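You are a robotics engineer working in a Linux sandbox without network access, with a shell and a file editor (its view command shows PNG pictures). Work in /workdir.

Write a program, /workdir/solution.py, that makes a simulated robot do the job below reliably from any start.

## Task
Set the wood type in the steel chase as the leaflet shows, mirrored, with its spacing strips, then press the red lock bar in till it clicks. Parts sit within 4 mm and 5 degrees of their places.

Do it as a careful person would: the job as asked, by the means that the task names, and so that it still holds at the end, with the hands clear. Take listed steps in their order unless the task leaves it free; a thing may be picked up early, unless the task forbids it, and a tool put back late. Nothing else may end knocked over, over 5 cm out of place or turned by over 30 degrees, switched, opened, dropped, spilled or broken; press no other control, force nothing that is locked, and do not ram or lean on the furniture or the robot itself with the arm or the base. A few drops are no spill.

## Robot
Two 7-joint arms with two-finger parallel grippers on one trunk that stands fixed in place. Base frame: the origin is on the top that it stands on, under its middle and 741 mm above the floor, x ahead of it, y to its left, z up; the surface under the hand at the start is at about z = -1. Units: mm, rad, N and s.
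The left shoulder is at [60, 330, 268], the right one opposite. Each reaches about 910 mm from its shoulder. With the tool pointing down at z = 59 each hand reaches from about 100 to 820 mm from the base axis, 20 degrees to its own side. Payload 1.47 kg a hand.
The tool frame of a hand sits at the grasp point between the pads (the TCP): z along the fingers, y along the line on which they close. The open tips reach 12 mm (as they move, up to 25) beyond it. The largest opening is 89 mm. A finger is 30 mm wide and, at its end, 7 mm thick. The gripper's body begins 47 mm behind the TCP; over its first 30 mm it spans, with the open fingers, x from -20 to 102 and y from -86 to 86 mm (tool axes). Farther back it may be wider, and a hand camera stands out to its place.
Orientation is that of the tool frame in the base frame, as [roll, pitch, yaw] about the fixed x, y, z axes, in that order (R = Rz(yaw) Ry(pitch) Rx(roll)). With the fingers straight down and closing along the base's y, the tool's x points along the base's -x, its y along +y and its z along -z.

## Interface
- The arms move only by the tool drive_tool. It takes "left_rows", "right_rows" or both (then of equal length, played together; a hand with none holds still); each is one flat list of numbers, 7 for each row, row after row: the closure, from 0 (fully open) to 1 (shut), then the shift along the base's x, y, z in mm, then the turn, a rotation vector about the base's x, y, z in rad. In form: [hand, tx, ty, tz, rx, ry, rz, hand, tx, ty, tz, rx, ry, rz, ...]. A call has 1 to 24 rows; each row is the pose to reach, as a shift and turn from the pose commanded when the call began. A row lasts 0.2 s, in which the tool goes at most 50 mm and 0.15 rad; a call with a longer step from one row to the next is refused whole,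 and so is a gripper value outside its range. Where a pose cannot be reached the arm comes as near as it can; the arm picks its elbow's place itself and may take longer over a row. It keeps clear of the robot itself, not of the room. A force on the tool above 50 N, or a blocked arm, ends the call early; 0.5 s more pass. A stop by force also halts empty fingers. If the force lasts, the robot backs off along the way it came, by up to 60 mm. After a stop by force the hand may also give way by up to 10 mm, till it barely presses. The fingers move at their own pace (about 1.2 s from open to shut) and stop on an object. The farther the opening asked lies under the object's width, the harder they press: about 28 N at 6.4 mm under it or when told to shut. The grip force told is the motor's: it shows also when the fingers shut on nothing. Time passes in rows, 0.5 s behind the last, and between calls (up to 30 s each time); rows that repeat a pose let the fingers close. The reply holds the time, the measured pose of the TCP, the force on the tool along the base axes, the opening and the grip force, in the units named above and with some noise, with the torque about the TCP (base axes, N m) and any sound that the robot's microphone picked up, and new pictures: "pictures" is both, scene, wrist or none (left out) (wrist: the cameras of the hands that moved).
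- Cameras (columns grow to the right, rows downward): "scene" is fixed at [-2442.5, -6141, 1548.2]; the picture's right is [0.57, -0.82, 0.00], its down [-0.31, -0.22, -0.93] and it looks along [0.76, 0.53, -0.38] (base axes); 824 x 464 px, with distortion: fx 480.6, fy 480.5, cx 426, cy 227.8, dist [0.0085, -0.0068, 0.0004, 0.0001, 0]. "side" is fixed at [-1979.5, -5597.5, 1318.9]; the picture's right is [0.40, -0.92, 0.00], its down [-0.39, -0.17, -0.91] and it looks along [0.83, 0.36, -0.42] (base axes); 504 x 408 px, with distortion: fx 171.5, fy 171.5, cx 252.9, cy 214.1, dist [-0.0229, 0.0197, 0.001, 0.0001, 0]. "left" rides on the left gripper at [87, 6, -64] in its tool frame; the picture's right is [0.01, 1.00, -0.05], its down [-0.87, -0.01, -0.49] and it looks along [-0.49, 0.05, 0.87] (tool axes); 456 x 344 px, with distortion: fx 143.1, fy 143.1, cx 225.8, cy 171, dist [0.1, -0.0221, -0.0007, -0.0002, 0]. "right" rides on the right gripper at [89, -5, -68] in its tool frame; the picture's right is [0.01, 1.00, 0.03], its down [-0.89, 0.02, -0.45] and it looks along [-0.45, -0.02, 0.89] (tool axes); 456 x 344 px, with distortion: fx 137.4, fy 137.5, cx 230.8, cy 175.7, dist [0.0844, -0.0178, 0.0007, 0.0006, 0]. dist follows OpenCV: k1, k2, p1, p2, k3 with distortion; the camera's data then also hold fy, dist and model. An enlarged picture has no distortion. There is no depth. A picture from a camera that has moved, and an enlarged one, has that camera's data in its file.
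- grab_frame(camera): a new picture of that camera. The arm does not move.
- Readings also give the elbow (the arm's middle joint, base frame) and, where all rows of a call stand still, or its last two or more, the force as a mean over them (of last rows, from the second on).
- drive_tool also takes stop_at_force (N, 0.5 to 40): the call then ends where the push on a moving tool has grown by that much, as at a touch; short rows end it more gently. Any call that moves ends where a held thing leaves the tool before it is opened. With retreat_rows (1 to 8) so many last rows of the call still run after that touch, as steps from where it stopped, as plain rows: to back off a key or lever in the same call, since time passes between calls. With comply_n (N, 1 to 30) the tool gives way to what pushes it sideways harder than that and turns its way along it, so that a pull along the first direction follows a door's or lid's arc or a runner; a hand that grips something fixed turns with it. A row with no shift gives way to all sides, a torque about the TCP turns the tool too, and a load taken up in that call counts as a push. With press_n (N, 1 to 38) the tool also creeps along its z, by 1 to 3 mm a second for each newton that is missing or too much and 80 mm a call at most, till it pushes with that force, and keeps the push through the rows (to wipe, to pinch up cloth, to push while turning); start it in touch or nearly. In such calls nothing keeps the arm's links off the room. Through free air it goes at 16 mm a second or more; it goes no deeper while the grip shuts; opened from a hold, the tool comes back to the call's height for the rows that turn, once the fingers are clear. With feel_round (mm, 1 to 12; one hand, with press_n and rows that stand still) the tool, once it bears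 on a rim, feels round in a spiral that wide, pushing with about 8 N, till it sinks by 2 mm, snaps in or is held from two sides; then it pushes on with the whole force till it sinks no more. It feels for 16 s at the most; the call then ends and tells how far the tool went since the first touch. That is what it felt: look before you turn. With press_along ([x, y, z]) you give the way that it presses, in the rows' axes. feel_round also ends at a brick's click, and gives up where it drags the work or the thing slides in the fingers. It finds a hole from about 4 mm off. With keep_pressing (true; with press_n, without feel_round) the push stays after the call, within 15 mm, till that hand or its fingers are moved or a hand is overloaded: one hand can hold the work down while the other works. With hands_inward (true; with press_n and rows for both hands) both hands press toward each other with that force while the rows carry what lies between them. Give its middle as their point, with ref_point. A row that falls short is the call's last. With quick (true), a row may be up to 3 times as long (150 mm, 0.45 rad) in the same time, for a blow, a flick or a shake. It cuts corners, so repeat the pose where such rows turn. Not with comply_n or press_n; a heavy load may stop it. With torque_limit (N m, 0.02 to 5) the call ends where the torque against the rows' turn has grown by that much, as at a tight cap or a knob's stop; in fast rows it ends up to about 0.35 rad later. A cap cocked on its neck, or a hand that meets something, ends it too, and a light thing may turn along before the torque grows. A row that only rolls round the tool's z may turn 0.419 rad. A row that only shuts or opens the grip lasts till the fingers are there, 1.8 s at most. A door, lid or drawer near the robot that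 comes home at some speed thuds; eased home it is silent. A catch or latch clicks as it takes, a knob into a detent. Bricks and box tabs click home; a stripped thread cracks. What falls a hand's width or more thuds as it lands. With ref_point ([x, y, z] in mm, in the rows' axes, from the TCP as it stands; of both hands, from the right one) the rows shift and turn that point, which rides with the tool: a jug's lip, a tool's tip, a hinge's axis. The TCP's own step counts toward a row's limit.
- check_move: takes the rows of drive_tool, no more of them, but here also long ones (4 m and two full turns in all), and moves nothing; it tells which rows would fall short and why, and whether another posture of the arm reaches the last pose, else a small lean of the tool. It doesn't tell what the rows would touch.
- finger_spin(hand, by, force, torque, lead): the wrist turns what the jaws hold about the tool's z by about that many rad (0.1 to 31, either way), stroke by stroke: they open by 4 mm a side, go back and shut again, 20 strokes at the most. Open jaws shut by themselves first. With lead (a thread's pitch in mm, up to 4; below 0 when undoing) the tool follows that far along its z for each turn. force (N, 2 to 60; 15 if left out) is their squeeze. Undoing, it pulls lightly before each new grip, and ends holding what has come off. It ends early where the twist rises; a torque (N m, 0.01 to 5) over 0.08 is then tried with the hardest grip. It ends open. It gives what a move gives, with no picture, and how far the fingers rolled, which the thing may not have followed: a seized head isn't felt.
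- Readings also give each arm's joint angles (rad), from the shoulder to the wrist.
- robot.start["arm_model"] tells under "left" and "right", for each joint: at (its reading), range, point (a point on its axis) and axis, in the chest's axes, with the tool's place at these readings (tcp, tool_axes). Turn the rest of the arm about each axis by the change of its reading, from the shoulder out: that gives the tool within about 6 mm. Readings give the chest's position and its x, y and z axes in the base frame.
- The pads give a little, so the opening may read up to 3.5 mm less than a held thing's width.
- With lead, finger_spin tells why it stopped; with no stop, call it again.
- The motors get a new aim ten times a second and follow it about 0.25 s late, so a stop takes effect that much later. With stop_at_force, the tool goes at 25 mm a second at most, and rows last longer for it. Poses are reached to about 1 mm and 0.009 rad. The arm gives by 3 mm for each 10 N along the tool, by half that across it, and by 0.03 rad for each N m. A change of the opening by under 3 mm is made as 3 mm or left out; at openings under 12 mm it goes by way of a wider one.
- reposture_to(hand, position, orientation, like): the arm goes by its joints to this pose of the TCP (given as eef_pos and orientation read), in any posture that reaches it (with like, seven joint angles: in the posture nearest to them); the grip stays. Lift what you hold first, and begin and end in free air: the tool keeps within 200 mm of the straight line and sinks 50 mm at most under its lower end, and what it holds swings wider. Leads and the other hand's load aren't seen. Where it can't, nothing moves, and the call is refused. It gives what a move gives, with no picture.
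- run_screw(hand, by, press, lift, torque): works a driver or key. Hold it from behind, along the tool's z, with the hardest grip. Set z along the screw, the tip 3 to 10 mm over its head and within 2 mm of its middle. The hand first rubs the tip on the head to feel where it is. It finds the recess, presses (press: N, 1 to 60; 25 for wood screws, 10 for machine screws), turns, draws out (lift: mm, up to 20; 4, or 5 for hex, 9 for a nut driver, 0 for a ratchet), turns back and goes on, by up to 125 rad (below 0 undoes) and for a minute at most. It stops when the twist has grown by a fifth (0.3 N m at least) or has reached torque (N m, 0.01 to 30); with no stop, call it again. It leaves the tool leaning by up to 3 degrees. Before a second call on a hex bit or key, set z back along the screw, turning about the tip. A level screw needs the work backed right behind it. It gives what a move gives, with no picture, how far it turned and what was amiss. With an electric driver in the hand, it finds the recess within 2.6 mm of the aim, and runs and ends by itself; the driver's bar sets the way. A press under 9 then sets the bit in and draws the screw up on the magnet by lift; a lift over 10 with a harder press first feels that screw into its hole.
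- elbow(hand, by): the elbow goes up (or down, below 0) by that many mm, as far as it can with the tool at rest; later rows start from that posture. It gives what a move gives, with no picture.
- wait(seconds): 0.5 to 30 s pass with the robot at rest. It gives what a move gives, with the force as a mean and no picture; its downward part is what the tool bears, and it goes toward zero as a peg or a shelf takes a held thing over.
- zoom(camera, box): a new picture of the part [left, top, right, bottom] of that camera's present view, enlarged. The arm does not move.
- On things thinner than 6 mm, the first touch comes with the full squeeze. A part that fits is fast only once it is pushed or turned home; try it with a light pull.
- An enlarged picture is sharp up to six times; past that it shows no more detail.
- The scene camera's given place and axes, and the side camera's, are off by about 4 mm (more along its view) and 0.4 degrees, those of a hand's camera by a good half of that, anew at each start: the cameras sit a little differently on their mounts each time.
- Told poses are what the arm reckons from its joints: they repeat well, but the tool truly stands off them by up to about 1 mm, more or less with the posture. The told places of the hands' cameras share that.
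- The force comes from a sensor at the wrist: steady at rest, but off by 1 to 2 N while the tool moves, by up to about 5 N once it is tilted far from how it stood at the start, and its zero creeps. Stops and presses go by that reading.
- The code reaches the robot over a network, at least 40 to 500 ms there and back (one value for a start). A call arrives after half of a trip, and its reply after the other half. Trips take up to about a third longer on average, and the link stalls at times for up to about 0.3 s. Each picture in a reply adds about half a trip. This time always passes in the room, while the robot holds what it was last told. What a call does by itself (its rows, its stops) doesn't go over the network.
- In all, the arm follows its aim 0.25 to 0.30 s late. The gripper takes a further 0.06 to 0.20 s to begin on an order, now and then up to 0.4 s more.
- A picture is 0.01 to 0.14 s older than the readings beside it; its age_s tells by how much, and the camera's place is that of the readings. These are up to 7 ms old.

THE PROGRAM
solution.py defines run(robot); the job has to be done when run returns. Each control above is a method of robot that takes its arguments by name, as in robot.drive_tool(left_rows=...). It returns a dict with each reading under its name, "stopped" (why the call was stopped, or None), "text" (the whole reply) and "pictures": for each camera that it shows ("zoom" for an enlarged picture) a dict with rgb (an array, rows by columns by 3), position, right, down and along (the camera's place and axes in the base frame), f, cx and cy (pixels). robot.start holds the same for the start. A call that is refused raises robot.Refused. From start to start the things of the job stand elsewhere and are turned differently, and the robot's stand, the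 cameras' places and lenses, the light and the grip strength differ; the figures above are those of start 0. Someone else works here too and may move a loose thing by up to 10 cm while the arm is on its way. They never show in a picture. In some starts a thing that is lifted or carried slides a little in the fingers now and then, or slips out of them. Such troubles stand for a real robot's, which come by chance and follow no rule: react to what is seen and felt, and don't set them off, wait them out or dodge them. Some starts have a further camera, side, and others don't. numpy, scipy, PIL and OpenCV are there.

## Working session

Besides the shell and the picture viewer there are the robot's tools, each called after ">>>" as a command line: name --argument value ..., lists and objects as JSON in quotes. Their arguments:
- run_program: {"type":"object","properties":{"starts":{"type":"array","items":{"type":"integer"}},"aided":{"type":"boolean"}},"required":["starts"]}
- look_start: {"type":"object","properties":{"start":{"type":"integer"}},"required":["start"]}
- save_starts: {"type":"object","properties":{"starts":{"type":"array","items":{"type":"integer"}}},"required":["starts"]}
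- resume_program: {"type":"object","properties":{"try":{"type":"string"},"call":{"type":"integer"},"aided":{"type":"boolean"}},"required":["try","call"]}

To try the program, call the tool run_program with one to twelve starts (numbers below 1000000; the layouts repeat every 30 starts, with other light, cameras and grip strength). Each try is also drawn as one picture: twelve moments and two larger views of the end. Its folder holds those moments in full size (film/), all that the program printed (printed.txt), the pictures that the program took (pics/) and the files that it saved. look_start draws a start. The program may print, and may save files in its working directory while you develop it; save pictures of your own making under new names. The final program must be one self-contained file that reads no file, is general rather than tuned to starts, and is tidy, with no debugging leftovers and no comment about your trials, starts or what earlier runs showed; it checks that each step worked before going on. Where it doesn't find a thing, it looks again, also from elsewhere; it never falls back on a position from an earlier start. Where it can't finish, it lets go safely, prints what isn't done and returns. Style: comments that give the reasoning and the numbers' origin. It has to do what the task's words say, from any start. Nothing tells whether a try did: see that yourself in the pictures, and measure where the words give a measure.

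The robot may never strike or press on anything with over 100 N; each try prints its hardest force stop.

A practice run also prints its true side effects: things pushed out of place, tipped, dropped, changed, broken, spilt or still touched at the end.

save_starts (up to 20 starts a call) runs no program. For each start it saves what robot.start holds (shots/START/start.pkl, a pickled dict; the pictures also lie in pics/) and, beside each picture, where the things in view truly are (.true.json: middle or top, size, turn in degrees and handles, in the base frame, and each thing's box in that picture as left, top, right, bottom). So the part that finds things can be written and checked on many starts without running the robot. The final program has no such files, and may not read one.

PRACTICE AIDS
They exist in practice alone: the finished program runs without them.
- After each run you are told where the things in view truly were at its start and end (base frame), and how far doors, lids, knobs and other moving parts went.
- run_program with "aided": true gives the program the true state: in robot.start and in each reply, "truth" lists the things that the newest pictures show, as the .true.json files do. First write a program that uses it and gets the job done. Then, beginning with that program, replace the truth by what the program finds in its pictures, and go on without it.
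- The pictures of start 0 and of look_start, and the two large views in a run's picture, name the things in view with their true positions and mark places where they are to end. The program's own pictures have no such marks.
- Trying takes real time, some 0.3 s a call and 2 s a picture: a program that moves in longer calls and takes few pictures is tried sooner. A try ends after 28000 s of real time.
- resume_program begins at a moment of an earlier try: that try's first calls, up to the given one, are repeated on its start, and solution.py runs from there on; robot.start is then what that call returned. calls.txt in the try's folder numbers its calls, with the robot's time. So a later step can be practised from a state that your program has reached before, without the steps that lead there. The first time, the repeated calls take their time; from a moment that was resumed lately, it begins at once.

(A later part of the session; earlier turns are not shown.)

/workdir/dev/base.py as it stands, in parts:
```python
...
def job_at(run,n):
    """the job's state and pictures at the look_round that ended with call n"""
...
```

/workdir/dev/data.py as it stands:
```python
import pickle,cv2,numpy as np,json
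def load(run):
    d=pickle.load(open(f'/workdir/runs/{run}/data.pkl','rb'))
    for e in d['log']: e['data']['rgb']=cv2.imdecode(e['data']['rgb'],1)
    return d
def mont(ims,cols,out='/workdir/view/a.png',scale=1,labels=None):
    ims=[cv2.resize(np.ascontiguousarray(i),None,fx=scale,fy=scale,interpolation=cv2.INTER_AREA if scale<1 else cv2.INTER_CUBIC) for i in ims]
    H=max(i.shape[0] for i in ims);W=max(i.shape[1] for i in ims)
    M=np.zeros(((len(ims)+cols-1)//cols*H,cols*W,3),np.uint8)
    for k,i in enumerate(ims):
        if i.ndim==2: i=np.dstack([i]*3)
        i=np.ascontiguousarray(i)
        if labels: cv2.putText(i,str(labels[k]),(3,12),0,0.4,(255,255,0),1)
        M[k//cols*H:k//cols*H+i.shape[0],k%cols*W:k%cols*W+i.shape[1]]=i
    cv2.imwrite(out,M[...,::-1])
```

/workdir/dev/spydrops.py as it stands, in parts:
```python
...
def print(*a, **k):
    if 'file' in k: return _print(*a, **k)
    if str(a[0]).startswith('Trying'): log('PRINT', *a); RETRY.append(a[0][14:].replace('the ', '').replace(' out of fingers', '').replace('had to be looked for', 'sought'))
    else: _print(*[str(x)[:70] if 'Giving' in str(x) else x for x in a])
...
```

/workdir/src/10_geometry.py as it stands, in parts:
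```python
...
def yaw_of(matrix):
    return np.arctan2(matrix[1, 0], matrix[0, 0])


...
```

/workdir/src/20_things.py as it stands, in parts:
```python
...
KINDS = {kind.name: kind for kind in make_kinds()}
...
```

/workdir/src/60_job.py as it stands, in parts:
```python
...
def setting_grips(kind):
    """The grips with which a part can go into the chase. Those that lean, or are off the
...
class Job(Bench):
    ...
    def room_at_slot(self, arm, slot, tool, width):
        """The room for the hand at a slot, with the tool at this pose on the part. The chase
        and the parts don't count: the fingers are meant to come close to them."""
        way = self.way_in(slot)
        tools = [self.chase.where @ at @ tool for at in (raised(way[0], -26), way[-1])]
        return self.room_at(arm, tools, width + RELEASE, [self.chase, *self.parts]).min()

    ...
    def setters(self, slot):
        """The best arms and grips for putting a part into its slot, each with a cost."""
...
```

```bash
cd /workdir && cat src/50_bench.py
```

```text
# --------------------------------------------------------------------------------------
# The bench: what lies where, and ways for the arms between it all
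# --------------------------------------------------------------------------------------

HOVER = 42.0  # a lifted part clears set type (27 high), and falls softly if it slips
TIGHT = 0.2  # the least share of a comfortable distance that still counts as clear
MOST_LEAN = 1.15  # of the tool; farther, and the gripper's body meets the table
# The camera post between the arms: foot, neck, plate and pole.
POST = [drum(pose(), 57, 58), drum(pose(), 38, 90), box(pose(), (-85, -26, 85), (70, 26, 108), 15),
        box(pose(), (-90, -22, 100), (22, 22, 800), 20)]


def way_up(tool, height=HOVER):
    """Two poses by which the tool rises: back along its fingers, then straight up."""
    back = tool @ pose(z=-min(height, 25))
    return back, raised(back, tool[2, 3] + height - back[2, 3])


class Bench:
    def __init__(self, robot):
        self.robot = robot
        self.arms = [Arm(robot, "left"), Arm(robot, "right")]
        self.busy = None  # the arm that is over the table; the other one waits at its side
        self.slots = list(leaflet_steps())
        self.chase = Thing("chase")
        self.parts = [Thing(slot.name) for slot in self.slots]
        self.things = [self.chase, *self.parts, *map(Thing, BYSTANDERS)]

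    def lying(self, *but):
        """The things whose place is known and that no hand holds."""
        return [thing for thing in self.things if thing.where is not None and thing not in but
                and all(arm.held is not thing for arm in self.arms)]

    def filled(self):
        return [slot for slot in self.slots if slot.offset is not None]

    def holder(self):
        return next((arm for arm in self.arms if arm.held), None)

    def solids(self, *but):
        return [solid for thing in self.lying(*but) for solid in thing.solids()]

    def feet(self):
        """The robot's own fixed parts: the post, and each arm's flange, column and plug."""
        solids = list(POST)
        for arm in self.arms:
            foot = pose(*arm.shoulder[:2])
            solids += [drum(foot, 63, 14), drum(foot, 58, 220), box(foot, (-105, -30, 0), (0, 30, 55))]
        return solids

    def room(self, arm, joints, in_hand, but=()):
        """For each posture, the least distance to anything as a share of what is comfortable:
        30 mm from what is tall, 15 from the robot, 8 from low things and 5 from the table."""
        centres, radii = arm.balls(joints, in_hand)
        other = self.arms[arm is self.arms[0]]
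        posture = other.rest_joints if other is self.busy else other.joints  # a busy arm makes way first
        other_centres, other_radii = other.balls(posture[None], hand_balls(other.gap)[:7])

        def between(a, a_radii, b, b_radii):
            return (norm(a[:, :, None] - b[:, None], axis=-1) - a_radii[:, None] - b_radii).min((1, 2))

        shares = [between(centres, radii, other_centres, other_radii) / 30,
                  between(centres[:, 10:], radii[10:], centres[:, :5], radii[:5]) / 15,
                  (centres[..., 2] - radii - arm.table).min(1) / 5]
        # The robot often refuses to bring a hand within 45 mm of the other arm's column.
        obstacles = [(solid, 15) for solid in self.feet()] + [(drum(pose(*other.shoulder[:2]), 62, 360), 85)]
        obstacles += [(solid, 30 if thing.kind.size[2] > 40 else 8)
                      for thing in self.lying(*but) for solid in thing.solids()]
        shares += [(box_distance(centres[:, 5:], solid) - radii[5:]).min(1) / comfort for solid, comfort in obstacles]
        return np.min(shares, 0)

    def room_at(self, arm, tools, gap, but=(), hover=HOVER):
        """For each tool pose, the room on the way down to it: -1 if it is out of reach, and
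        less for each mishap at a like pose, so that another one is tried."""
        tools = np.array(tools)
        joints, good = arm.solve([(tool, *way_up(tool, hover)) for tool in tools])
        good = good.reshape(-1, 3).all(1) & (tools[:, 2, 2] < -np.cos(MOST_LEAN))
        result = np.full(len(tools), -1.0)
        if good.any():
            joints = joints[good.repeat(3)]
            rooms = np.minimum(self.room(arm, joints, hand_balls(gap), but), arm.ease(joints))
            result[good] = rooms.reshape(-1, 3).min(1).clip(None, 1)
        for mishap in arm.mishaps:
            unlike = norm((tools - mishap)[:, :2, 3], axis=1) / 60 + norm(rotvec(inv(mishap) @ tools), axis=1) / 0.5
            result *= np.where(unlike < 1, 0.6, 1)
        return result

    def room_along(self, arm, joints):
        """The room for an arm and its load every 15 mm on a move through these postures."""
        steps = [np.linspace(a, b, int(norm((b - a) * LEVERS) / 15) + 2) for a, b in zip(joints, joints[1:])]
        return self.room(arm, np.vstack(steps), arm.hand_and_load())

    def room_toward(self, arm, tool):
        return self.room_along(arm, [arm.joints, *arm.solve(tool)[0]])

    def routes(self, arm, goal):
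        """Clear ways to a pose as lists of stations, the best first: straight there, or
        higher, or along another circle round the shoulder, or else winding ones."""
        start, end = arm.polar(arm.aim), arm.polar(goal)
        top = max(start[2], end[2])
        detours = [[np.r_[at[0], radius or at[1], height, at[3:]] for at in (start, end)]
                   for height in np.unique(np.clip([top, top + 50, top + 150, ALOFT], 0, max(top, ALOFT)))
                   for radius in (None, 250, 330, 450)]
        least = min(TIGHT, self.room_toward(arm, arm.aim)[0] - 0.05)
        found = []
        for detour in [[], *detours]:
            tools = arm.stations([start, *detour, end])
            joints, good = arm.solve(tools)
            room = self.room_along(arm, [arm.joints, *joints])
            if good.all() and room.min() >= 1 and not detour:
                yield tools
            elif good.all() and room.min() >= least:
                fall = (max(tool[2, 3] for tool in tools) - top) * bool(arm.held)  # loads are kept low
                found.append((np.sum(15 + 300 * np.maximum(1 - room, 0)) + 10 * fall, tools))
        yield from (tools for _, tools in sorted(found, key=lambda route: route[0]))
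        if good[-1] and room[-1] >= least:
            yield from filter(None, (self.winding_route(arm, start, end, least) for _ in range(4)))

    def winding_route(self, arm, start, end, least):
        """A way through random poses about two polar ones, or None. The shortest chain of them
        is checked, and its links that aren't clear are struck out, till one holds."""
        spread = RANDOM.uniform(0.1, 1, (1500, 1)) * [0.6, 120, 100, 1.5, 0.4, 0.4]
        knots = RANDOM.choice([start, end], 1500) + RANDOM.normal(size=(1500, 6)) * spread
        tools = np.array([arm.from_polar(*knot) for knot in (start, end, *knots)])
        joints, good = arm.solve(tools)
        joints[0] = arm.joints
        rooms = self.room(arm, joints, arm.hand_and_load()).clip(0, 2)
        good &= (rooms > 0.5) & (tools[:, 2, 2] < -np.cos(MOST_LEAN))
        good[:2] = True
        tools, joints, rooms = tools[good][:400], joints[good][:400], rooms[good][:400]
        costs = norm((joints - joints[:, None]) * LEVERS, axis=2) ** 1.5 / (2 + rooms + rooms[:, None]) + 100
        clear = {}
        for _ in range(150):
            lengths, onward = dijkstra(costs, indices=1, return_predecessors=True)
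            chain = [0]
            while onward[chain[-1]] >= 0:
                chain.append(onward[chain[-1]])
            for a, b in zip(chain, chain[1:]):
                if (a, b) not in clear:
                    clear[a, b] = self.room_along(arm, joints[[a, b]]).min() >= least
                if not clear[a, b]:
                    costs[a, b] = costs[b, a] = lengths[0] = np.inf
            if lengths[0] < np.inf or len(chain) == 1:
                return list(tools[chain[1:]]) or None
        return None

    def go(self, arm, goal, retreats=5):
        """Take an arm to a pose, and first up if some trouble has left it low. The robot
        doesn't make a move that it finds too near to itself; then another way is tried."""
        for sideways in (-25 * arm.aim[:2, 2], (0, 0), *ring(4, 12)):
            if apply(arm.aim, (0, 0, tip_reach(arm.gap)))[2] < arm.table + 35:
                with suppress(Trouble):
                    arm.drive(pose(*sideways, HOVER) @ arm.aim, step=8)
        stations_so_far = len(arm.trail)
        for refusals in range(3):
            tools = next(itertools.islice(self.routes(arm, goal), refusals, None), None)
            if tools is None:
                break
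            with suppress(self.robot.Refused):
                for tool in tools:
                    arm.reposture(tool)
                    arm.trail.append(tool)
                return
        cornered = len(arm.trail) == stations_so_far and arm.aim[2, 3] < 150
        if retreats and cornered and self.room_toward(arm, goal)[-1] > TIGHT and self.retreat(arm):
            return self.go(arm, goal, retreats - 1)
        arm.mishaps += [goal] * 2
        raise Trouble(f"the {arm.name} arm has no clear way")

    def retreat(self, arm):
        """Go back by one station of the way that the hand came. False if that isn't clear now."""
        if not arm.trail or self.room_toward(arm, arm.trail[-1]).min() < 0:
            return False
        back = arm.trail.pop()
        with suppress(self.robot.Refused):
            if apart(back, arm.aim) < 60 and angle_between(back, arm.aim) < 0.6:  # it came by rows
                arm.drive(back, step=12)
            else:
                arm.reposture(back)
        return True

    def park(self, arm):
        self.go(arm, arm.rest)

    def travel(self, arm, goal):
        if self.busy not in (arm, None):
            self.park(self.busy)
        self.busy = arm
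        self.go(arm, goal)

    # Looking for things.

    def overview(self, arm):
        """The view between the camera's plumb line and the fingers, in two halves."""
        return Picture([arm.zoom((left, -0.62), (left + 1.1, 0.24)) for left in (-1.05, -0.05)], arm)

    def survey(self, radius=380, spin=np.pi / 2):
        """Look from an arc round each shoulder; that covers all that the arms can reach."""
        pictures = []
        for arm in self.arms:
            for bearing in np.linspace(1.9, -1.1, 7):
                tool = arm.from_polar(arm.side * bearing, radius, ALOFT, arm.side * spin)
                try:
                    self.travel(arm, tool)
                except Trouble:
                    continue
                pictures.append(self.overview(arm))
        self.recognise(pictures)

    def hover_near(self, arm, place, height, spin):
        """Go to the clear pose at this height that is nearest to being above a place."""
        bearing, radius = arm.polar(pose(*place[:2, 3], height) @ DOWN)[:2]
        tools = [arm.from_polar(bearing + turn, np.clip(radius + out, 240, 660), arm.table + height, spin)
                 for turn in np.linspace(-0.45, 0.45, 7) for out in range(-160, 81, 40)]
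        costs = [apart(tool, place) - 300 * room
                 for tool, room in zip(tools, self.room_at(arm, tools, arm.gap, hover=0))]
        self.travel(arm, tools[np.argmin(costs)])

    def viewer(self, place):
        """The arm that is best placed to look at a place; changing arms takes time."""
        return self.holder() or min(self.arms, key=lambda arm: abs(apart(place, pose(*arm.shoulder)) - 430)
                                    + 200 * (arm is not self.busy))

    def look_round(self, place):
        """Views of a place from three sides; from lower down if a held part could fall."""
        arm, pictures = self.viewer(place), []
        for spin in sorted((-2.1, 0, 2.1), reverse=bool(arm.polar(arm.aim)[3] > 0)):
            with suppress(Trouble):
                self.hover_near(arm, place, 110 if arm.held else 170, spin)
                pictures.append(self.overview(arm))
        if not pictures:
            raise Trouble("no hand could get a view")
        return pictures

    def recognise(self, pictures):
        """Find the missing things in pictures, and those that are plainly no longer where
        they lay. The chase's band and the lock bar pass for a strip as well, so they claim
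        their places first; else the best evidence does."""
        for thing in self.lying(self.chase, *(slot.part for slot in self.filled())):
            fits = [Fit([picture], thing.kind.outline, thing.where, (5, 5, 0, 0, 0, 0.1), (5, 3, 1.5),
                        self.blockers(thing)) for picture in pictures]
            if thing.kind.size[2] < 40 and max(f.seen for f in fits) > 0.8 and max(f.score for f in fits) < 0.3:
                thing.where = None
        missing = [thing for thing in self.things if thing.where is None]
        level = np.mean([picture.arm.table for picture in pictures])
        found = [(name != "chase", name != "lock bar", -evidence, name, where)
                 for name in sorted({thing.name for thing in missing})
                 for evidence, where in sightings(pictures, KINDS[name], level) if evidence > 0.5]
        for *_, name, where in sorted(found, key=lambda entry: entry[:3]):
            thing = next((thing for thing in missing if thing.name == name and thing.where is None), None)
            if thing and all(apart(where @ thing.kind.key_middle, other.where @ other.kind.key_middle) > 19
                             for other in self.lying() if other is not self.chase or thing.kind.size[0] > 100):
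                self.put(thing, where)

    def put(self, thing, where):
        """Note a thing's pose; what is set in the chase goes with it."""
        thing.where = where
        if thing is self.chase:
            for slot in self.filled():
                slot.part.where = where @ slot.seat @ slot.offset

    def in_chase(self, thing, where):
        return thing in self.parts and all(np.abs(inv(self.chase.where) @ where)[:2, 3] < (90, 75))

    def settled(self, thing, where, within=4.5):
        """A pose that is nearly flat on the table or on the bed, put exactly there."""
        if thing.name.endswith("strip") and lean_of(where) > 2:  # either face may be up
            where = where @ pose(z=thing.kind.size[2], rx=np.pi)
        level = self.chase.where[2, 3] + BED if self.in_chase(thing, where) else self.busy.table
        stand, size = thing.kind.stand_for(where)
        flat = pose(*apply(where @ stand, UP * size / 2)[:2], level, rz=yaw_of(where @ stand)) @ inv(stand)
        return flat if np.abs(apply(where - flat, thing.corners())[:, 2]).max() < within else where

    def outline_of(self, thing, where):
        """What shows well of a thing. The bed mirrors the sides of type and its neighbours
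        are wood too, so there its face counts alone. What is set helps to place the chase."""
        if thing is self.chase:
            return np.concatenate([thing.kind.outline] + [moved(slot.part.kind.first, slot.seat @ slot.offset)
                                                          for slot in self.filled() if slot.name != "brown strip"])
        flat_type = thing.name in TYPE and lean_of(where) < 0.2
        return thing.kind.first if flat_type and self.in_chase(thing, where) else thing.kind.outline

    def measure(self, pictures, thing, guesses, spread=(5, 5, 0.7, 0.003, 0.003, 0.1), reaches=(5, 3, 1.5, 1)):
        """The best fit of a thing in close pictures; spread is along the table's axes. If type
        has shifted, the chase fits better without it."""
        def fitted(outline, guess):
            middle = pose(*(guess @ thing.kind.middle)[:3, 3])
            return Fit(pictures, outline, guess, spread, reaches, self.blockers(thing), pivot=middle)

        fit = max((fitted(self.outline_of(thing, guess), guess) for guess in guesses), key=lambda fit: fit.evidence)
        if thing is self.chase and self.filled() and fit.score <= 0.7:
            bare = max((fitted(thing.kind.outline, guess) for guess in guesses), key=lambda fit: fit.evidence)
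            return max(fit, bare, key=lambda fit: fit.score)
        return fit

    def inspect(self, thing, place):
        """Look for a thing round a place; a part may lie any way up, and on other things.
        True if it is found in the middle of the views."""
        def fitted(guesses):
            fits = [self.measure(pictures, thing, [at], (5, 5, 5, 0.1, 0.1, 0.1), (4, 2.5, 1.5, 1)) for at in guesses]
            return sorted((fit for fit in fits if thing is self.chase
                           or min(box_distance((fit.where @ kind.middle)[:3, 3], solid) for solid in solids) > 3),
                          key=lambda fit: -fit.evidence)

        pictures = self.look_round(place)
        kind, table, solids = thing.kind, self.busy.table, [solid for solid in self.solids(thing) if solid[1][2] < 40]
        guesses = [pose(*place[:2, 3], table, rz=yaw_of(place)), place]
        for height in (0,) if thing is self.chase else (2, 14, 26):
            guesses += sum(likely_places(pictures, kind, table + height, 4), [])
        if thing is not self.chase:
            guesses = likely_poses(pictures, kind, guesses, guesses[0], solids)
            guesses += [self.settled(thing, guess, 15) for guess in guesses]
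        fits = fitted(guesses)
        # A body fits about as well after half a turn, and may cling to the wrong one of two edges.
        turns = [pose(0, 0, 10.5, *angle * axis) @ pose(z=-10.5) for axis in np.eye(3) for angle in (-0.2, 0.2, np.pi)]
        for _ in range(2 if fits and thing.name in TYPE else 0):
            fits = sorted(fits + fitted(fits[0].where @ turns), key=lambda fit: -fit.evidence)
        thing.where = None
        if fits and fits[0].score > 0.6 and fits[0].evidence > 30:
            self.put(thing, self.settled(thing, fits[0].where))
        central = thing.where is not None and apart(thing.where, place) < 70
        self.recognise(pictures)
        return central

    def search(self, thing, near):
        """Look for a lost thing round a place, in widening rings, and all over the table."""
        def round_about(shifts):
            return [partial(self.inspect, thing, pose(*shift) @ near) for shift in shifts]

        thing.where = None
        for look in (*round_about([(0, 0)]), self.survey, *round_about(ring(5, 90)),
                     partial(self.survey, 300, -np.pi / 2), *round_about(ring(10, 190))):
            with suppress(Trouble):
                if not look() and thing.where is not None:
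                    self.inspect(thing, thing.where)
            if thing.where is not None:
                return
        raise GiveUp(f"the {thing.name} is nowhere to be seen")

    def blockers(self, thing):
        """What may hide a thing's outline: nothing flat, but the chase's walls its own band."""
        solids = self.feet() + self.solids(thing is not self.chase and thing)
        for arm in self.arms:
            if arm.held not in (None, thing):
                arm.held.where = arm.tool @ arm.hold
                solids += arm.held.solids()
        return [solid for solid in solids if solid[1][2] > BED]

    def sight(self, arm, thing):
        """Measure a thing from where the hand is. If it doesn't show there, it is searched
        for, and the step has to begin again."""
        kind, last = thing.kind, self.settled(thing, thing.where)
        self.put(thing, last)
        outline = self.outline_of(thing, last)
        picture = arm.look_at(apply(last, outline["point"] + 14 * outline["faces"][:, 0]))
        fit = self.measure([picture], thing, [last], reaches=(2.5, 1.5, 1))
        if (fit.score < 0.9 or fit.weakest < 0.7) and lean_of(last) < 0.2:
            places = sum(likely_places([picture], kind, last[2, 3], 3), [last, last @ pose(rz=np.pi)])
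            near = (max(15, kind.size[0] / 2), 15)  # a strip that has moved lengthwise still half fits
            wider = self.measure([picture], thing, [at for at in places if all(np.abs(inv(last) @ at)[:2, 3] < near)])
            if wider.evidence > fit.evidence + 8:
                fit = wider
        if fit.score > 0.7 and (fit.seen > 0.5 or outline is not kind.first):  # strokes look alike
            turns = round(yaw_of(inv(fit.where) @ last) / kind.period)
            self.put(thing, fit.where @ pose(rz=turns * kind.period))
        elif not thing.is_trusted():
            self.search_again(thing)

    def search_again(self, thing):
        """Search for a thing that one view didn't show. If it is there after all, that view
        was at fault, and the three that it may take to pick it up are not to hold the work up."""
        last = thing.where
        self.search(thing, last)
        thing.trust = 3 if norm(((thing.where - last) @ thing.kind.middle)[:3, 3]) < 3 else 0
        raise Trouble(f"the {thing.name} had to be looked for")

    def sight_held(self, arm):
        """Measure how a part sits in the fingers; it can slide and swivel between the pads.
        True if it shows there; of a strip, the end has to show as well as the sides."""
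        part, pads = arm.held, arm.tool @ pose(z=tip_reach(arm.gap) - 5)
        guess, outline, fits = arm.tool @ arm.hold, part.kind.outline, []
        picture = arm.look_at(apply(guess, part.corners(10)))
        for swivel in np.array([0, -1, 1, -2, 2]) * 14 / part.kind.size.max():
            fits.append(Fit([picture], outline, pads @ pose(ry=swivel) @ inv(pads) @ guess,
                            (4, 2, 3, 0.01, 0.1, 0.02), (5, 3, 1.5, 1), pivot=pads))
            if fits[-1].score > 0.9:
                break
        fit = max(fits, key=lambda fit: fit.evidence)
        if part.name in TYPE and fit.seen < 0.5:  # a side alone fits many poses, so a slide has to be plain
            firm = Fit([picture], outline, guess, (1, 1, 1, 0.01, 0.02, 0.01), (2, 1.5, 1), pivot=pads)
            fit = firm if firm.evidence > fit.evidence - 25 else fit
        if fit.score > 0.6:
            arm.hold = inv(arm.tool) @ fit.where
        return fit.score > 0.6 and (fit.weakest > 0.3 or not part.name.endswith("strip"))

    def fit_mount(self, pictures, level, doubt):
        """The pose of the chase, within doubt of a level, and the error of the camera's mount
        with which all pictures agree about it."""
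        guess = pose(*self.chase.where[:2, 3], level, rz=yaw_of(self.chase.where))

        def chase_as_told(x):
            return [picture.camera @ inv(picture.camera @ pose(*x[6:])) @ guess @ pose(*x[:6]) for picture in pictures]

        spread = (5, 5, doubt, 0, 0, 0.05, 2.5, 2.5, 4, 0.004, 0.004, 0.004)
        x, edges = adjust(pictures, self.chase.kind.outline, chase_as_told, spread, (14, 10, 6, 4, 3, 2))
        near = [np.sum(np.abs(e.misses(where)) < 1.2) / max(e.counts.sum(), 1) for e, where in zip(edges, chase_as_told(x))]
        if sorted(near)[1] < 0.5:  # one view may be lost to glare
            self.chase.where = None
            raise Trouble("the views of the chase don't agree")
        return guess @ pose(*x[:6]), pose(*x[6:])

    def calibrate(self, arm):
        """A camera sits a few mm off its told place. Find by how much, from views of the
        chase from all round and from the height of its bed, which the fingers feel."""
        def view():
            outline = self.chase.kind.outline
            return arm.look_at(apply(self.chase.where, outline["point"] + 20 * outline["faces"][:, 0]))

        arm.set_gap(0)
        pictures = []
        for spin, height in ((2.3, 150), (0.8, 70), (-0.8, 150), (-2.3, 70)):
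            self.hover_near(arm, self.chase.where @ pose(y=-35), height, arm.side * spin)
            pictures.append(view())
        self.chase.where = self.fit_mount(pictures, arm.table, 5)[0]

        tools = [self.chase.where @ pose(x, y, BED + 10 + tip_reach(0), rz=turn) @ DOWN
                 for x in (0, -55, 55) for y in (0, -40, 40) for turn in np.arange(4) * np.pi / 2]
        tool = tools[np.argmax(self.room_at(arm, tools, 0, [self.chase]))]
        self.travel(arm, raised(tool, HOVER))
        pictures.append(view())
        touched = (arm.drive(tool, step=DESCENT, stop_at_force=5)["stopped"]
                   or arm.drive(raised(tool, -20), step=FEELING, stop_at_force=3)["stopped"])
        arm.read(self.robot.wait(seconds=0.5))
        table = arm.tool[2, 3] - tip_reach(0) - BED
        arm.drive(raised(tool, HOVER))
        if not touched or abs(table - self.chase.where[2, 3]) > 8:
            raise Trouble("the chase's bed was not felt where it was seen")
        self.chase.where, arm.mount_error = self.fit_mount(pictures, table, 0.01)
        arm.calibrated = True
        for other in self.arms:
            if other is arm or not other.calibrated:
                other.table = table
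```

```bash
cd /workdir/dev && cat base.py && cat t38.py t39.py && cat spy.py && cat drops.py
```

```text
import sys,glob,types
sys.path.insert(0,'/workdir/dev')
from data import *
for f in sorted(glob.glob('/workdir/src/*.py')): exec(compile(open(f).read(),f,'exec'))
np.set_printoptions(suppress=True,precision=2,linewidth=200)
def arms_for(run):
    s=int(run.split('start')[1]); f=f'/workdir/runs/{run}/start.pkl'; st=pickle.load(open(f if glob.glob(f) else f'/workdir/shots/{s}/start.pkl','rb'))
    r=types.SimpleNamespace(start=st)
    return {n:Arm(r,n) for n in('left','right')}
def tpose(t): return pose(t['centre'][0],t['centre'][1],t['foot_top_z'][0],rz=np.radians(t['yaw']))
def draw(pic,outline,where,scale=1,im=None,blockers=(),reach=1.5):
    if im is None: im=cv2.resize(np.clip(np.nan_to_num(pic.rgb)*1.3,0,255).astype(np.uint8),None,fx=scale,fy=scale,interpolation=cv2.INTER_CUBIC)
    e=Edges(pic,pic.visible(outline,where,blockers),where,reach,True)
    for p in pic.project(apply(where,silhouette(outline,apply(inv(where),pic.camera[:3,3]))['point']))[0]:
        if np.abs(p).max()<5000: cv2.circle(im,tuple(np.round((p+.5)*scale-.5).astype(int).tolist()),1,(255,0,255),-1)
    for p,h in zip(e.marks,e.hits(where)): cv2.circle(im,tuple(np.round((p+.5)*scale-.5).astype(int).tolist()),1,(0,255,0) if h else (255,255,0),-1)
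    return im
def survey_pics(run):
    d=load(run);A=arms_for(run)
    L=[e for e in d['log'] if e['tag']=='survey']
    return [Picture([a['data'],b['data']],A[a['arm']]) for a,b in zip(L[::2],L[1::2])],d['truth'],A
def u8(rgb,g=1.3): return np.clip(np.nan_to_num(rgb)*g,0,255).astype(np.uint8)
def kname(t):
    n=t['name']
    if 'letter' in n: return n[-1].upper()
    for k,v in(('star','star'),('green','green strip'),('brown','brown strip'),('lock','lock bar'),('chase','chase'),('leaflet','leaflet'),('tin','tin'),('proof','proof pad')):
        if k in n: return v
def kpose(t): return tpose(t)@pose(rz=np.pi/2*(kname(t)=='green strip'))
def layout(s):
    T={}
    for f in glob.glob(f'/workdir/shots/{s}/pics/*.true.json'):
        j=json.load(open(f))
        for t in (j if isinstance(j,list) else j.get('things',[])):
            if 'centre' in t and kname(t): T[t['name'],tuple(t['centre'])]=t
    return list(T.values())
def tile(run,n):
    p=f'/workdir/runs/{run}/pics/{n:03d}_zoom' if isinstance(n,int) else n[:-5]
    d=json.load(open(p+'.json')); d['rgb']=cv2.imread(p+'.png')[...,::-1].copy(); return d
def tiles_of(run): return sorted(glob.glob(f'/workdir/runs/{run}/pics/*_zoom.json'))
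def run_survey(run):
    A=arms_for(run); F=tiles_of(run)[:28]
    return [Picture([tile(run,a),tile(run,b)],A['left' if i<7 else 'right']) for i,(a,b) in enumerate(zip(F[::2],F[1::2]))],A
def call_tile(run,n):
    """the zoom picture of spy call number n"""
    L=[l for l in open(f'/workdir/runs/{run}/log.txt') if l[0]=='[']
    other={int(l[1:].split()[0]) for l in L if ' . ' in l[:22] or 'REFUSED' in l}
    k=sum(1 for i in range(1,n) if i not in other)
    return tile(run,sorted(tiles_of(run),key=lambda f:int(f.split('/')[-1].split('_')[0]))[k])
import re
def nums(s): return [float(x) for x in re.findall(r'-?\d+\.?\d*',s)]
def logged_pic(run,n):
    A=arms_for(run);last={};arm=None
    for l in open(f'/workdir/runs/{run}/log.txt'):
        if l[0]!='[' or int(l[1:].split()[0])>=n: break
        b=l[11:].split()
        if b[0]=='CAL': v=nums(l[11:]); A[b[1]].mount_error=pose(*v[1:4],*np.array(v[4:7])/1000)
        if b[0]=='.': arm=A['left' if b[2]=='l' else 'right']; arm.gap=float(b[b.index('gap')+1])
        if b[0]=='sight': v=nums(l[l.index('[',11):]); last[l[11:l.index('[',11)].strip()[8:]]=pose(*v[:3],*np.array(v[3:6])/1000)
    return Picture([call_tile(run,n)],arm),last
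def job_at(run,n):
    """the job's state and pictures at the look_round that ended with call n"""
    d=pickle.load(open(f'/workdir/runs/{run}/round{n}.pkl','rb')); s=int(run.split('start')[1])
    f=f'/workdir/runs/{run}/start.pkl'
    st=pickle.load(open(f if glob.glob(f) else f'/workdir/shots/{s}/start.pkl','rb'))
    J=Job(types.SimpleNamespace(start=st)); a=J.arms[d['arm']=='right']; J.busy=a
    for b in J.arms:
        b.table=d['table']; b.tool=b.aim=b.from_polar(b.side*1.9,380,ALOFT,b.side*np.pi/2); b.joints=b.solve(b.tool)[0][0]
    a.mount_error=d['error']; a.gap=d['gap']
    for t,w in zip(J.things,d['wheres']): t.where=w
    for x,(i,o) in zip(J.slots,d['slots']): x.part=None if i is None else J.things[i]; x.offset=o
    L=[l for l in open(f'/workdir/runs/{run}/log.txt') if l[0]=='[']
    other={int(l[1:].split()[0]) for l in L if ' . ' in l[:22] or 'REFUSED' in l}
    Z=[i for i in range(1,n+1) if i not in other][-2*d['count']:]
    pics=[Picture([call_tile(run,i),call_tile(run,j)],a) for i,j in zip(Z[::2],Z[1::2])]
    return J,pics,d
def showfit(J,pic,thing,f,scale=1): return draw(pic,J.outline_of(thing,f.where),f.where,scale,blockers=J.blockers(thing))
def why(J,arm,joints,in_hand,but=()):
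    centres, radii = arm.balls(joints, in_hand); other=J.arms[arm is J.arms[0]]
    oc,orr=other.balls(other.joints[None], hand_balls(other.gap)[:7]); out=[]
    d=norm(centres[:,:,None]-oc[:,None],axis=-1)-radii[:,None]-orr; out.append((d.min()/30,'other',np.unravel_index(d.argmin(),d.shape)))
    d=norm(centres[:,10:,None]-centres[:,None,:5],axis=-1)-radii[10:,None]-radii[:5]; out.append((d.min()/15,'self',np.unravel_index(d.argmin(),d.shape)))
    ob=[(s,15,f'foot{i}') for i,s in enumerate(J.feet())]+[(drum(pose(*other.shoulder[:2]),62,360),45,'column')]+[(s,30 if t.kind.size[2]>40 else 8,t.name) for t in J.lying(*but) for s in t.solids()]
    for s,c,n in ob:
        d=box_distance(centres[:,5:],s)-radii[5:]; i=np.unravel_index(d.argmin(),d.shape); out.append((d.min()/c,n,(i[0],i[1]+5)))
    return [(round(float(a),2),b,tuple(map(int,c))) for a,b,c in sorted(out,key=lambda o:o[0])[:3]]
def empty_job(chase,s=21):
    J=Job(types.SimpleNamespace(start=pickle.load(open(f'/workdir/shots/{s}/start.pkl','rb')))); J.chase.where=chase; J.busy=J.arms[0]
    for b in J.arms:
        b.table=chase[2,3]; b.tool=b.aim=b.from_polar(b.side*1.9,380,ALOFT,b.side*np.pi/2); b.joints=b.solve(b.tool)[0][0]
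    return J
from base import *
J,pics,d=job_at('025_start22',842)
for slot in J.slots[:]:
    out=[]
    for arm in J.arms:
        for g in setting_grips(KINDS[slot.name]):
            r=J.room_at_slot(arm,slot,g.tool,g.width)
            if r>-.5 :
                out.append(f"{arm.name[0]}{g.tool[0,0]:+.0f},{g.tool[0,2]:+.1f},{g.tips[0]:.0f}:{r:.2f}")
                if slot.name=='W':
                    t=J.chase.where@raised(slot.seat,42)@g.tool; q=arm.solve(t)[0]
                    print('   ',out[-1],why(J,arm,q,hand_balls(49),[J.chase,*J.parts]),arm.ease(q))
    print(slot.name,*out)
from base import *
import time
J,pics,d=job_at('025_start22',842)
slot=J.slots[-2]; print(slot.name, slot.part)
part=slot.part or next(p for p in J.parts if p.name=='W'); slot.part=part
L,R=J.arms; J.busy=L
for t in J.things: print(t.name, None if t.where is None else (t.where[:3,3], round(yaw_of(t.where),2)))
g=next(g for g in setting_grips(part.kind))
goal=J.chase.where@raised(J.way_in(slot)[0],HOVER-J.way_in(slot)[0][2,3])@g.tool; print(goal[:3,3])
L.mishaps+= [goal]*4
S=J.setters(slot)
for c,a,g in S: print(round(c,2),a.name,g.tool[0,0].round(1),g.tool[0,2].round(1))
part.where=pose(175,-25,0)
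for c,a,g in S: print(a.name,[J.room_for_taking(slot,a,g,pose(),[pose(175,-25,0,rz=k*np.pi/4)])[0].round(2) for k in range(8)])
L.held=part; L.aim=pose(175,-25,80)@DOWN; L.gap=43
P=J.free_places(part); print(len(P))
t=time.time()
for c,a,g in S:
    r=J.room_for_taking(slot,a,g,pose(),P[:1500]); print(a.name,(r>0.2).sum(),(r>0.5).sum(),[ (i,P[i][:2,3],round(yaw_of(P[i]),1)) for i in np.nonzero(r>.5)[0][:4]],time.time()-t)


# ---------------- development wrapper: logs every call and fit, never feeds truth to the job
import pickle, time, traceback, sys
np.set_printoptions(suppress=True, precision=2, linewidth=220)
LOGF = open('log.txt', 'w'); TRUTH = {}; STATE = dict(n=0, t=0, job=None, depth=0); KEEP = []
def log(*a):
    print(f"[{STATE['n']:3d} {STATE['t']:5.0f}]" + ' ' * STATE['depth'], *a, file=LOGF, flush=True)
def kname(t):
    n = t['name']
    if 'letter' in n: return n[-1].upper()
    for k, v in (('star', 'star'), ('green', 'green strip'), ('brown', 'brown strip'), ('lock', 'lock bar'), ('chase', 'chase'), ('leaflet', 'leaflet'), ('tin', 'tin'), ('proof', 'proof pad')):
        if k in n: return v
def six(m): return f"{m[:3, 3]} {np.round(rotvec(m) * 1000)}"
class Spy:
    def __init__(s, r): s.r = r; s.start = r.start; s.Refused = r.Refused
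    def __getattr__(s, n):
        def f(**k):
            STATE['n'] += 1
            try: rep = getattr(s.r, n)(**k)
            except s.r.Refused as e:
                log('  REFUSED', n, np.array(k.get('position', [])), e); raise
            STATE['t'] = rep.get('t', STATE['t'])
            if rep.get('truth') and n == 'zoom': TRUTH['now'] = rep['truth']
            if n != 'zoom':
                h = k.get('hand') or ('left' if 'left_rows' in k else 'right' if 'right_rows' in k else STATE['job'].busy.name)
                extra = ' '.join(f'{a}: {b}' for a, b in rep.items() if not a.startswith(('left', 'right', 'chest', 'head')) and a not in ('t', 'text', 'pictures', 'truth', 'stops so far') and b)
                if 'stopped' in extra: extra = rep['stopped'].split(';')[0] + ' '.join(f' {a}: {b}' for a, b in rep.items() if 'sound' in a or 'heard' in a)
                for junk in ('stopped: ', ' (left hand)', ' (right hand)', ' on the tool changed by as much as was asked'): extra = extra.replace(junk, '')
                log('  .', n[:5], h[0], len(k.get(h + '_rows', [])) // 7, np.array(rep[h + '_eef_pos']), 'F', np.array(rep[h + '_ft_force']), 'gap', rep[h + '_finger_gap'], extra or '')
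            return rep
        return f
def wrap_method(cls, name, after=None):
    old = getattr(cls, name)
    def new(self, *a, **k):
        if not after: log(name, *[getattr(x, 'name', '') for x in a]); STATE['depth'] += 1
        t0 = time.process_time()
        try: r = old(self, *a, **k)
        except (Trouble, GiveUp) as e:
            log('TROUBLE', name, e); raise
        finally:
            if not after: STATE['depth'] -= 1
        if after: after(self, r, *a)
        return r
    setattr(cls, name, new)
FITS = []
_fit = Fit.__init__
HELD = [0]
_look = Arm.look_at
def _look_new(self, p): HELD[0] = 0; return _look(self, p)
Arm.look_at = _look_new
def _fit_new(self, *a, **k): _fit(self, *a, **k); FITS.append(self); HELD[0] += 1; del FITS[:-60]
Fit.__init__ = _fit_new
def vs_truth(name, where):
    L = [t for t in TRUTH.get('now', []) if kname(t) == name]
    if not L: return ''
    c = apply(where, [0, 0, KINDS[name].size[2] / 2]); t = min(L, key=lambda t: norm(c - t['centre'])); f = 2 * np.pi / KINDS[name].period
    return f"err {c - t['centre']} {np.degrees(wrap((yaw_of(where) - np.radians(t['yaw']) - np.pi / 2 * (name == 'green strip')) * f) / f):.1f}deg tilt {t['tilt']}"
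def fit_text(where):
    f = min(FITS, key=lambda f: np.abs(f.where - where)[:3, 3].max()); return f"score {f.score:.2f} weak {f.weakest:.2f} seen {f.seen:.2f}"
def after_sight(self, r, arm, thing, *a):
    slot = next((s for s in self.slots if s.part is thing), None)
    log('sight', arm.name[0], thing.name, six(thing.where), fit_text(thing.where), vs_truth(thing.name, thing.where),
        'MISFIT ' + str(np.array(self.misfit(slot)) * [1, 1, 1, 57.3, 57.3]) if slot and apart(thing.where, self.chase.where) < 110 else '')
def after_held(self, r, arm):
    log('held', arm.held.name, 'tips', apply(inv(arm.hold), [0, 0, tip_reach(arm.gap)]), 'axis', inv(arm.hold)[:2, 2] * 1000, f'yaw {inv(arm.hold)[1, 0] * 1000:.0f}', fit_text(max(FITS[-HELD[0]:], key=lambda f: f.evidence).where), vs_truth(arm.held.name, arm.tool @ arm.hold))
def after_inspect(self, r, thing, place):
    f = max([g for g in LASTM if thing.where is None or norm(((g.where - thing.where) @ thing.kind.middle)[:3, 3]) < 6] or LASTM, key=lambda g: g.evidence)
    log('inspected', thing.name, r, six(thing.where) if thing.where is not None else 'NONE', f'lean {lean_of(f.where):.2f} score {f.score:.2f} ev {f.evidence} seen {f.seen:.2f}', vs_truth(thing.name, f.where))
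LASTM = []
wrap_method(Bench, 'measure', lambda s, r, *a: LASTM.append(r))
wrap_method(Bench, 'inspect', after_inspect)
wrap_method(Job, 'review', lambda s, r: log('REVIEWED', *[f'{x.name[0]}{s.misfit(x)[0]:+.1f}{s.misfit(x)[1]:+.1f}' for x in s.filled()]))
wrap_method(Bench, 'sight', after_sight); wrap_method(Bench, 'sight_held', after_held)
wrap_method(Bench, 'calibrate', lambda s, r, arm: log('CAL', arm.name, 'table', round(arm.table, 2), six(arm.mount_error)))
wrap_method(Bench, 'recognise', lambda s, r, *a: log('recognised; missing', [t.name for t in s.things if t.where is None]))
wrap_method(Job, 'choose_grip', lambda s, r, *a: r[0] and log('grip', r[0].name, 'tilt', round(lean_of(r[1].tool @ DOWN), 2), 'width', r[1].width, 'gap', r[1].gap, np.array(r[1].tips)))
_round = Bench.look_round
def _round_new(self, place):
    pics = _round(self, place); LASTM.clear()
    pickle.dump(dict(place=place, n=STATE['n'], arm=self.busy.name, count=len(pics), table=self.busy.table, error=self.busy.mount_error, gap=self.busy.gap, truth=TRUTH.get('now'),
                     wheres=[t.where if t is not self.busy.held else None for t in self.things], slots=[(self.things.index(x.part) if x.part else None, x.offset) for x in self.slots]), open(f"round{STATE['n']}.pkl", 'wb'))
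    return pics
Bench.look_round = _round_new
for n in ('search', 'survey', 'park', 'inspect'): wrap_method(Bench, n)
for n in ('pick', 'ease_out', 'set_in', 'set_aside', 'push_home', 'lock', 'review', 'stand_down'): wrap_method(Job, n)
_init = Job.__init__
def _init_new(self, robot): pickle.dump({k: ({c: p for c, p in v.items() if c in ('left', 'right')} if k == 'pictures' else v) for k, v in robot.start.items()}, open('start.pkl', 'wb')); STATE['job'] = self; _init(self, robot)
Job.__init__ = _init_new
_run = run
_print = print
def print(*a, **k):
    if 'file' in k: return _print(*a, **k)
    if str(a[0]).startswith('Trying'): log('PRINT', *a); RETRY.append(a[0][14:].replace('the ', '').replace(' out of fingers', '').replace('had to be looked for', 'sought'))
    else: _print(*[str(x)[:70] if 'Giving' in str(x) else x for x in a])
RETRY = []
def run(robot):
    t0 = time.time()
    try: _run(Spy(robot))
    except Exception: log(traceback.format_exc()); print('CRASH', traceback.format_exc()[-300:])
    log('real', round(time.time() - t0), 'cpu', round(time.process_time()))
    print('R:', *[f'{k}x{len(list(g))}'.replace('x1', '') for k, g in itertools.groupby(RETRY)][:14])
    print('set', sum(s.offset is not None for s in STATE['job'].slots), 'real', round(time.time() - t0), 'cpu', round(time.process_time()))


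# stress test: parts are dropped on purpose
_set_in = Job.set_in; DROPPED = set(); RNG = [None]
def _drop(self, arm, slot):
    if RNG[0] is None: RNG[0] = np.random.default_rng(int(abs(self.chase.where[0, 3]) + SALT))
    rng = RNG[0]
    if id(slot) in DROPPED or rng.random() > 0.45:
        DROPPED.add(id(slot)); return _set_in(self, arm, slot)
    DROPPED.add(id(slot)); part = arm.held
    for _ in range(30):
        mode = rng.choice(['table', 'forme', 'onto'], p=[.4, .4, .2]); turn = pose(rz=rng.uniform(-3.1, 3.1))
        if mode == 'table':
            P = self.free_places(part); s = rng.choice([-1, 1])
            at = raised(P[rng.integers(min(len(P), 400))], 55) @ (pose(ry=s * 1.0) if part.name in TYPE else pose(rx=s * 1.1))
        elif mode == 'forme': at = self.chase.where @ pose(rng.uniform(-100, 100), rng.uniform(-80, 85), HOVER + 4) @ turn
        else:
            L = [t for t in self.lying() if t.name in TYPE and not self.in_chase(t, t.where)]
            at = pose(*rng.normal(size=2) * 15, HOVER) @ L[rng.integers(len(L))].where @ turn
        if self.room_at(arm, [at @ inv(arm.hold)], arm.gap + 10, hover=0)[0] > .8: break
    else: return _set_in(self, arm, slot)
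    self.travel(arm, at @ inv(arm.hold))
    arm.held = part.where = None; arm.set_gap(arm.gap + 12); log('DROP', part.name, mode, six(at))
    arm.drive(arm.aim @ pose(z=-25))
    raise Trouble(f"DROP {part.name[:5]}")
Job.set_in = _drop
SALT = 3
```

```bash
cd /workdir && ls runs/030_start52/ | head -20; W=170 dev/lg 030_start52 86 135 | head -70
```

```text
calls.txt
film
film.png
log.txt
pics
printed.txt
round149.pkl
round273.pkl
solution.py
start.pkl
[86 145] . drive l 18 [374.5 -118.8 31.2] F [-0.1 -0.2 0.3] gap 0.0 
[87 150] . drive l 24 [374.1 -118.5 20.1] F [-0.2 -0.2 0. ] gap 0.0 
[88 152] . drive l 17 [374.1 -118.5 19.9] F [-0.3 0. 0.5] gap 0.0 stopped in row 3: the force
[89 153] . wait l 0 [374.2 -118.6 19.9] F [-0.1 -0.1 0.2] gap 0.0 
[90 154] . drive l 3 [373.4 -118.1 72.8] F [-0.2 0. -0.3] gap 0.0 
[90 154] CAL left table -8.36 [-1.15 0.13 3.76] [-3. -0. 5.]
[90 154] pick green strip
[90 154] grip right tilt 0.0 width 20.0 gap 33.0 [0 0 3]
[90 154] park left
[98 171] . drive r 2 [456.6 -331. 61.3] F [0.1 -0.4 -0.2] gap 32.8 
[99 171] sight r green strip [454.75 -329.42 -8.98] [1. 1. -1150.] score 1.00 weak 1.00 seen 0.93 err [-0.25 0.57 0.02] 0.1deg tilt 0 
[100 176] . drive r 19 [455. -329.2 19.1] F [0.2 0.3 0.2] gap 32.8 
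[101 178] . drive r 2 [455. -329.2 19. ] F [0.3 0.3 0.5] gap 20.0 
[102 178] held green strip tips [0.04 0.15 2.76] axis [6.67 0. ] yaw 1 score 1.00 weak 1.00 seen 0.46 err [-0.2 -0.32 0.25] 0.2deg tilt 0
[103 179] . drive r 5 [454.5 -329.4 61.2] F [0. 0.5 -0.5] gap 20.0 
[103 179] set_aside right
[105 182] held green strip tips [-0.08 0.19 3.56] axis [-2.11 -0. ] yaw 2 score 0.97 weak 0.94 seen 0.50 err [-0.17 -0.48 -0.95] 0.0deg tilt 1
[106 186] . drive r 18 [500.5 -324.9 21.2] F [0. 0.1 -0.4] gap 20.0 
[107 187] . drive r 2 [500.5 -324.9 21.2] F [0.1 0.2 -0.1] gap 32.0 
[108 189] . drive r 5 [500.1 -325. 62.6] F [0.4 0.1 -0.4] gap 32.0 
[108 189] pick green strip
[108 189] grip right tilt 0.0 width 20.0 gap 33.0 [0 0 3]
[110 194] . drive r 2 [499.9 -325.3 61. ] F [-0.1 -0.5 -0.1] gap 32.0 
[111 194] sight r green strip [499.76 -323.78 -9.72] [-1. -2. -788.] score 1.00 weak 1.00 seen 0.93 err [-1.25 1.23 -0.72] -0.1deg tilt 0 
[112 199] . drive r 19 [499.9 -323.7 18.3] F [0.5 -0.1 0. ] gap 32.0 
[113 200] . drive r 2 [499.8 -323.8 18.3] F [0.1 -0.3 -0.2] gap 20.0 
[114 200] held green strip tips [0.86 -0.34 2.5 ] axis [-8.03 0.25] yaw -2 score 1.00 weak 1.00 seen 0.47 err [-1.5 2.1 -0.2] 0.1deg tilt 0
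[115 202] . drive r 5 [500. -323.5 60. ] F [0.1 0. -0.1] gap 20.0 
[115 202] set_aside right
[117 208] held green strip tips [-0.52 -0.06 2.76] axis [3.37 0.21] yaw -4 score 0.90 weak 0.78 seen 0.53 err [-0.19 0.39 -0.85] 0.2deg tilt 1
[118 212] . drive r 18 [500.6 -325.7 19.9] F [-0.1 -0.3 0. ] gap 20.0 
[119 214] . drive r 2 [500.6 -325.7 20. ] F [0. -0.1 -0.3] gap 32.0 
[120 215] . drive r 5 [500.4 -325.7 61.9] F [0.4 -0.5 -0.5] gap 32.0 
[120 215] pick green strip
[120 215] grip right tilt 0.0 width 20.0 gap 33.0 [0 0 3]
[122 217] . drive r 2 [500.5 -324.7 61.3] F [0.1 0. -0.2] gap 32.0 
[123 217] sight r green strip [499.95 -324.74 -8.81] [1. -0. 2353.] score 1.00 weak 1.00 seen 0.93 err [-0.04 0.25 0.19] -0.2deg tilt 0 
[124 222] . drive r 19 [500.4 -324.9 19.5] F [-0.1 -0.3 0.3] gap 32.0 
[125 224] . drive r 2 [500.4 -324.8 19.5] F [-0.4 -0.2 0.3] gap 20.0 
[126 224] held green strip tips [-0.17 -0.37 3.28] axis [-1.8 -0.07] yaw -2 score 1.00 weak 1.00 seen 0.47 err [-0.07 0.1 0.23] -0.1deg tilt 0
[127 225] . drive r 5 [499.9 -324.6 62. ] F [0.1 -0.6 0. ] gap 20.0 
[127 225] set_aside right
[129 228] held green strip tips [0.41 -0.5 3.93] axis [5.28 -0.08] yaw -1 score 1.00 weak 1.00 seen 0.47 err [-0.58 -0.26 -0.91] -0.0deg tilt 0
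[130 232] . drive r 18 [500.7 -324.6 21.2] F [-0.2 -0.3 -0.3] gap 20.0 
[131 234] . drive r 2 [500.7 -324.6 21.2] F [-0.2 -0.2 -0.1] gap 32.0 
[132 235] . drive r 5 [500.2 -324.7 62.8] F [-0.2 -0.5 0. ] gap 32.0 
[132 235] pick green strip
[132 235] grip right tilt 0.0 width 20.0 gap 33.0 [0 0 3]
[134 241] . drive r 2 [500.3 -324.9 61. ] F [0. 0.1 0.1] gap 32.0 
[135 241] sight r green strip [501.23 -323.48 -9.56] [-2. 2. 1573.] score 1.00 weak 1.00 seen 0.93 err [0.23 1.54 -0.56] 0.1deg tilt 0 
```

```bash
cd /workdir/dev && cat > t50.py <<'E'
from base import *
J,pics,d=job_at('030_start52',149)
for t in J.things: print(t.name, None if t.where is None else (t.where[:3,3], round(yaw_of(t.where),2)))
for slot in J.slots[:]:
    out=[]
    for arm in J.arms:
        for g in setting_grips(KINDS[slot.name]):
            r=J.room_at_slot(arm,slot,g.tool,g.width)
            if r>-.5 :
                out.append(f"{arm.name[0]}{g.tool[0,0]:+.0f},{g.tool[0,2]:+.1f},{g.tips[0]:.0f}:{r:.2f}")
    print(slot.name,*out)
    if slot is J.slots[1]: break
slot=J.slots[0]
for c,a,g in J.setters(slot): print(round(c,2),a.name,g.tool[0,0].round(1),g.tool[0,2].round(1),g.tips)
E
python t50.py
```

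```text
chase (array([ 374.21, -118.77,   -8.36]), np.float64(-1.45))
green strip None
brown strip (array([470.21, 119.73,  -8.36]), np.float64(1.61))
Y (array([ 218.76, -120.8 ,   -8.36]), np.float64(-0.49))
R (array([185.38, -21.99,  -8.36]), np.float64(-1.25))
R (array([ 74.5 , 131.84,  -8.36]), np.float64(-2.96))
U (array([ 203.81, -495.32,   -8.36]), np.float64(1.28))
C (array([ 255.56, -424.47,   -8.36]), np.float64(-1.64))
brown strip (array([376.73, 338.81,  -8.36]), np.float64(1.91))
star (array([346.98,  34.93,  -8.36]), np.float64(-0.3))
K (array([ 231.32, -338.21,   -8.36]), np.float64(1.93))
E (array([283.54,  84.68,  -8.36]), np.float64(-2.25))
E (array([362.56, 180.86,  -8.36]), np.float64(-2.53))
W (array([251.4 , 193.54,  -8.36]), np.float64(0.73))
lock bar (array([ 505.09, -609.23,   -8.36]), np.float64(0.63))
leaflet (array([646.28, -71.51,  -8.36]), np.float64(-1.45))
tin (array([587.06, 338.33,  -8.36]), np.float64(0.49))
tin (array([594.6 , 458.05,  -8.36]), np.float64(0.47))
proof pad (array([ 391.46, -107.34,   -8.36]), np.float64(-1.45))
A (array([ 364.75, -291.01,   -8.36]), np.float64(-2.0))
T (array([ 427.35, -400.73,   -8.36]), np.float64(-1.61))
green strip l+1,+0.0,0:-0.48 l+1,+0.0,-45:-0.48 l+1,+0.0,45:-0.48 l+1,+0.7,9:-0.34 l+1,+0.5,9:-0.35 l+1,-0.5,-9:-0.35 l+1,-0.7,-9:-0.34 l-1,+0.0,0:-0.48 l-1,+0.0,-45:-0.48 l-1,+0.0,45:-0.48 l-1,-0.7,-9:-0.34 l-1,-0.5,-9:-0.35 l-1,+0.5,9:-0.35 l-1,+0.7,9:-0.34 r+1,+0.0,0:-0.48 r+1,+0.0,-45:-0.48 r+1,+0.0,45:-0.48 r+1,+0.7,9:-0.34 r+1,+0.5,9:-0.35 r+1,-0.5,-9:-0.35 r+1,-0.7,-9:-0.34 r-1,+0.0,0:-0.48 r-1,+0.0,-45:-0.48 r-1,+0.0,45:-0.48 r-1,-0.7,-9:-0.34 r-1,-0.5,-9:-0.35 r-1,+0.5,9:-0.35 r-1,+0.7,9:-0.34
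brown strip l+1,+0.0,0:-0.48 l+1,+0.0,-45:-0.48 l+1,+0.0,45:-0.48 l+1,+0.7,9:-0.34 l+1,+0.5,9:-0.35 l+1,-0.5,-9:-0.35 l-1,+0.0,0:-0.48 l-1,+0.0,-45:-0.48 l-1,+0.0,45:-0.48 l-1,-0.5,-9:-0.35 l-1,+0.5,9:-0.35 r+1,+0.0,0:-0.48 r+1,+0.0,-45:-0.48 r+1,+0.0,45:-0.48 r+1,+0.7,9:-0.34 r+1,+0.5,9:-0.35 r+1,-0.5,-9:-0.35 r+1,-0.7,-9:-0.34 r-1,+0.0,0:-0.48 r-1,+0.0,-45:-0.48 r-1,+0.0,45:-0.48 r-1,-0.7,-9:-0.34 r-1,-0.5,-9:-0.35 r-1,+0.5,9:-0.35
```

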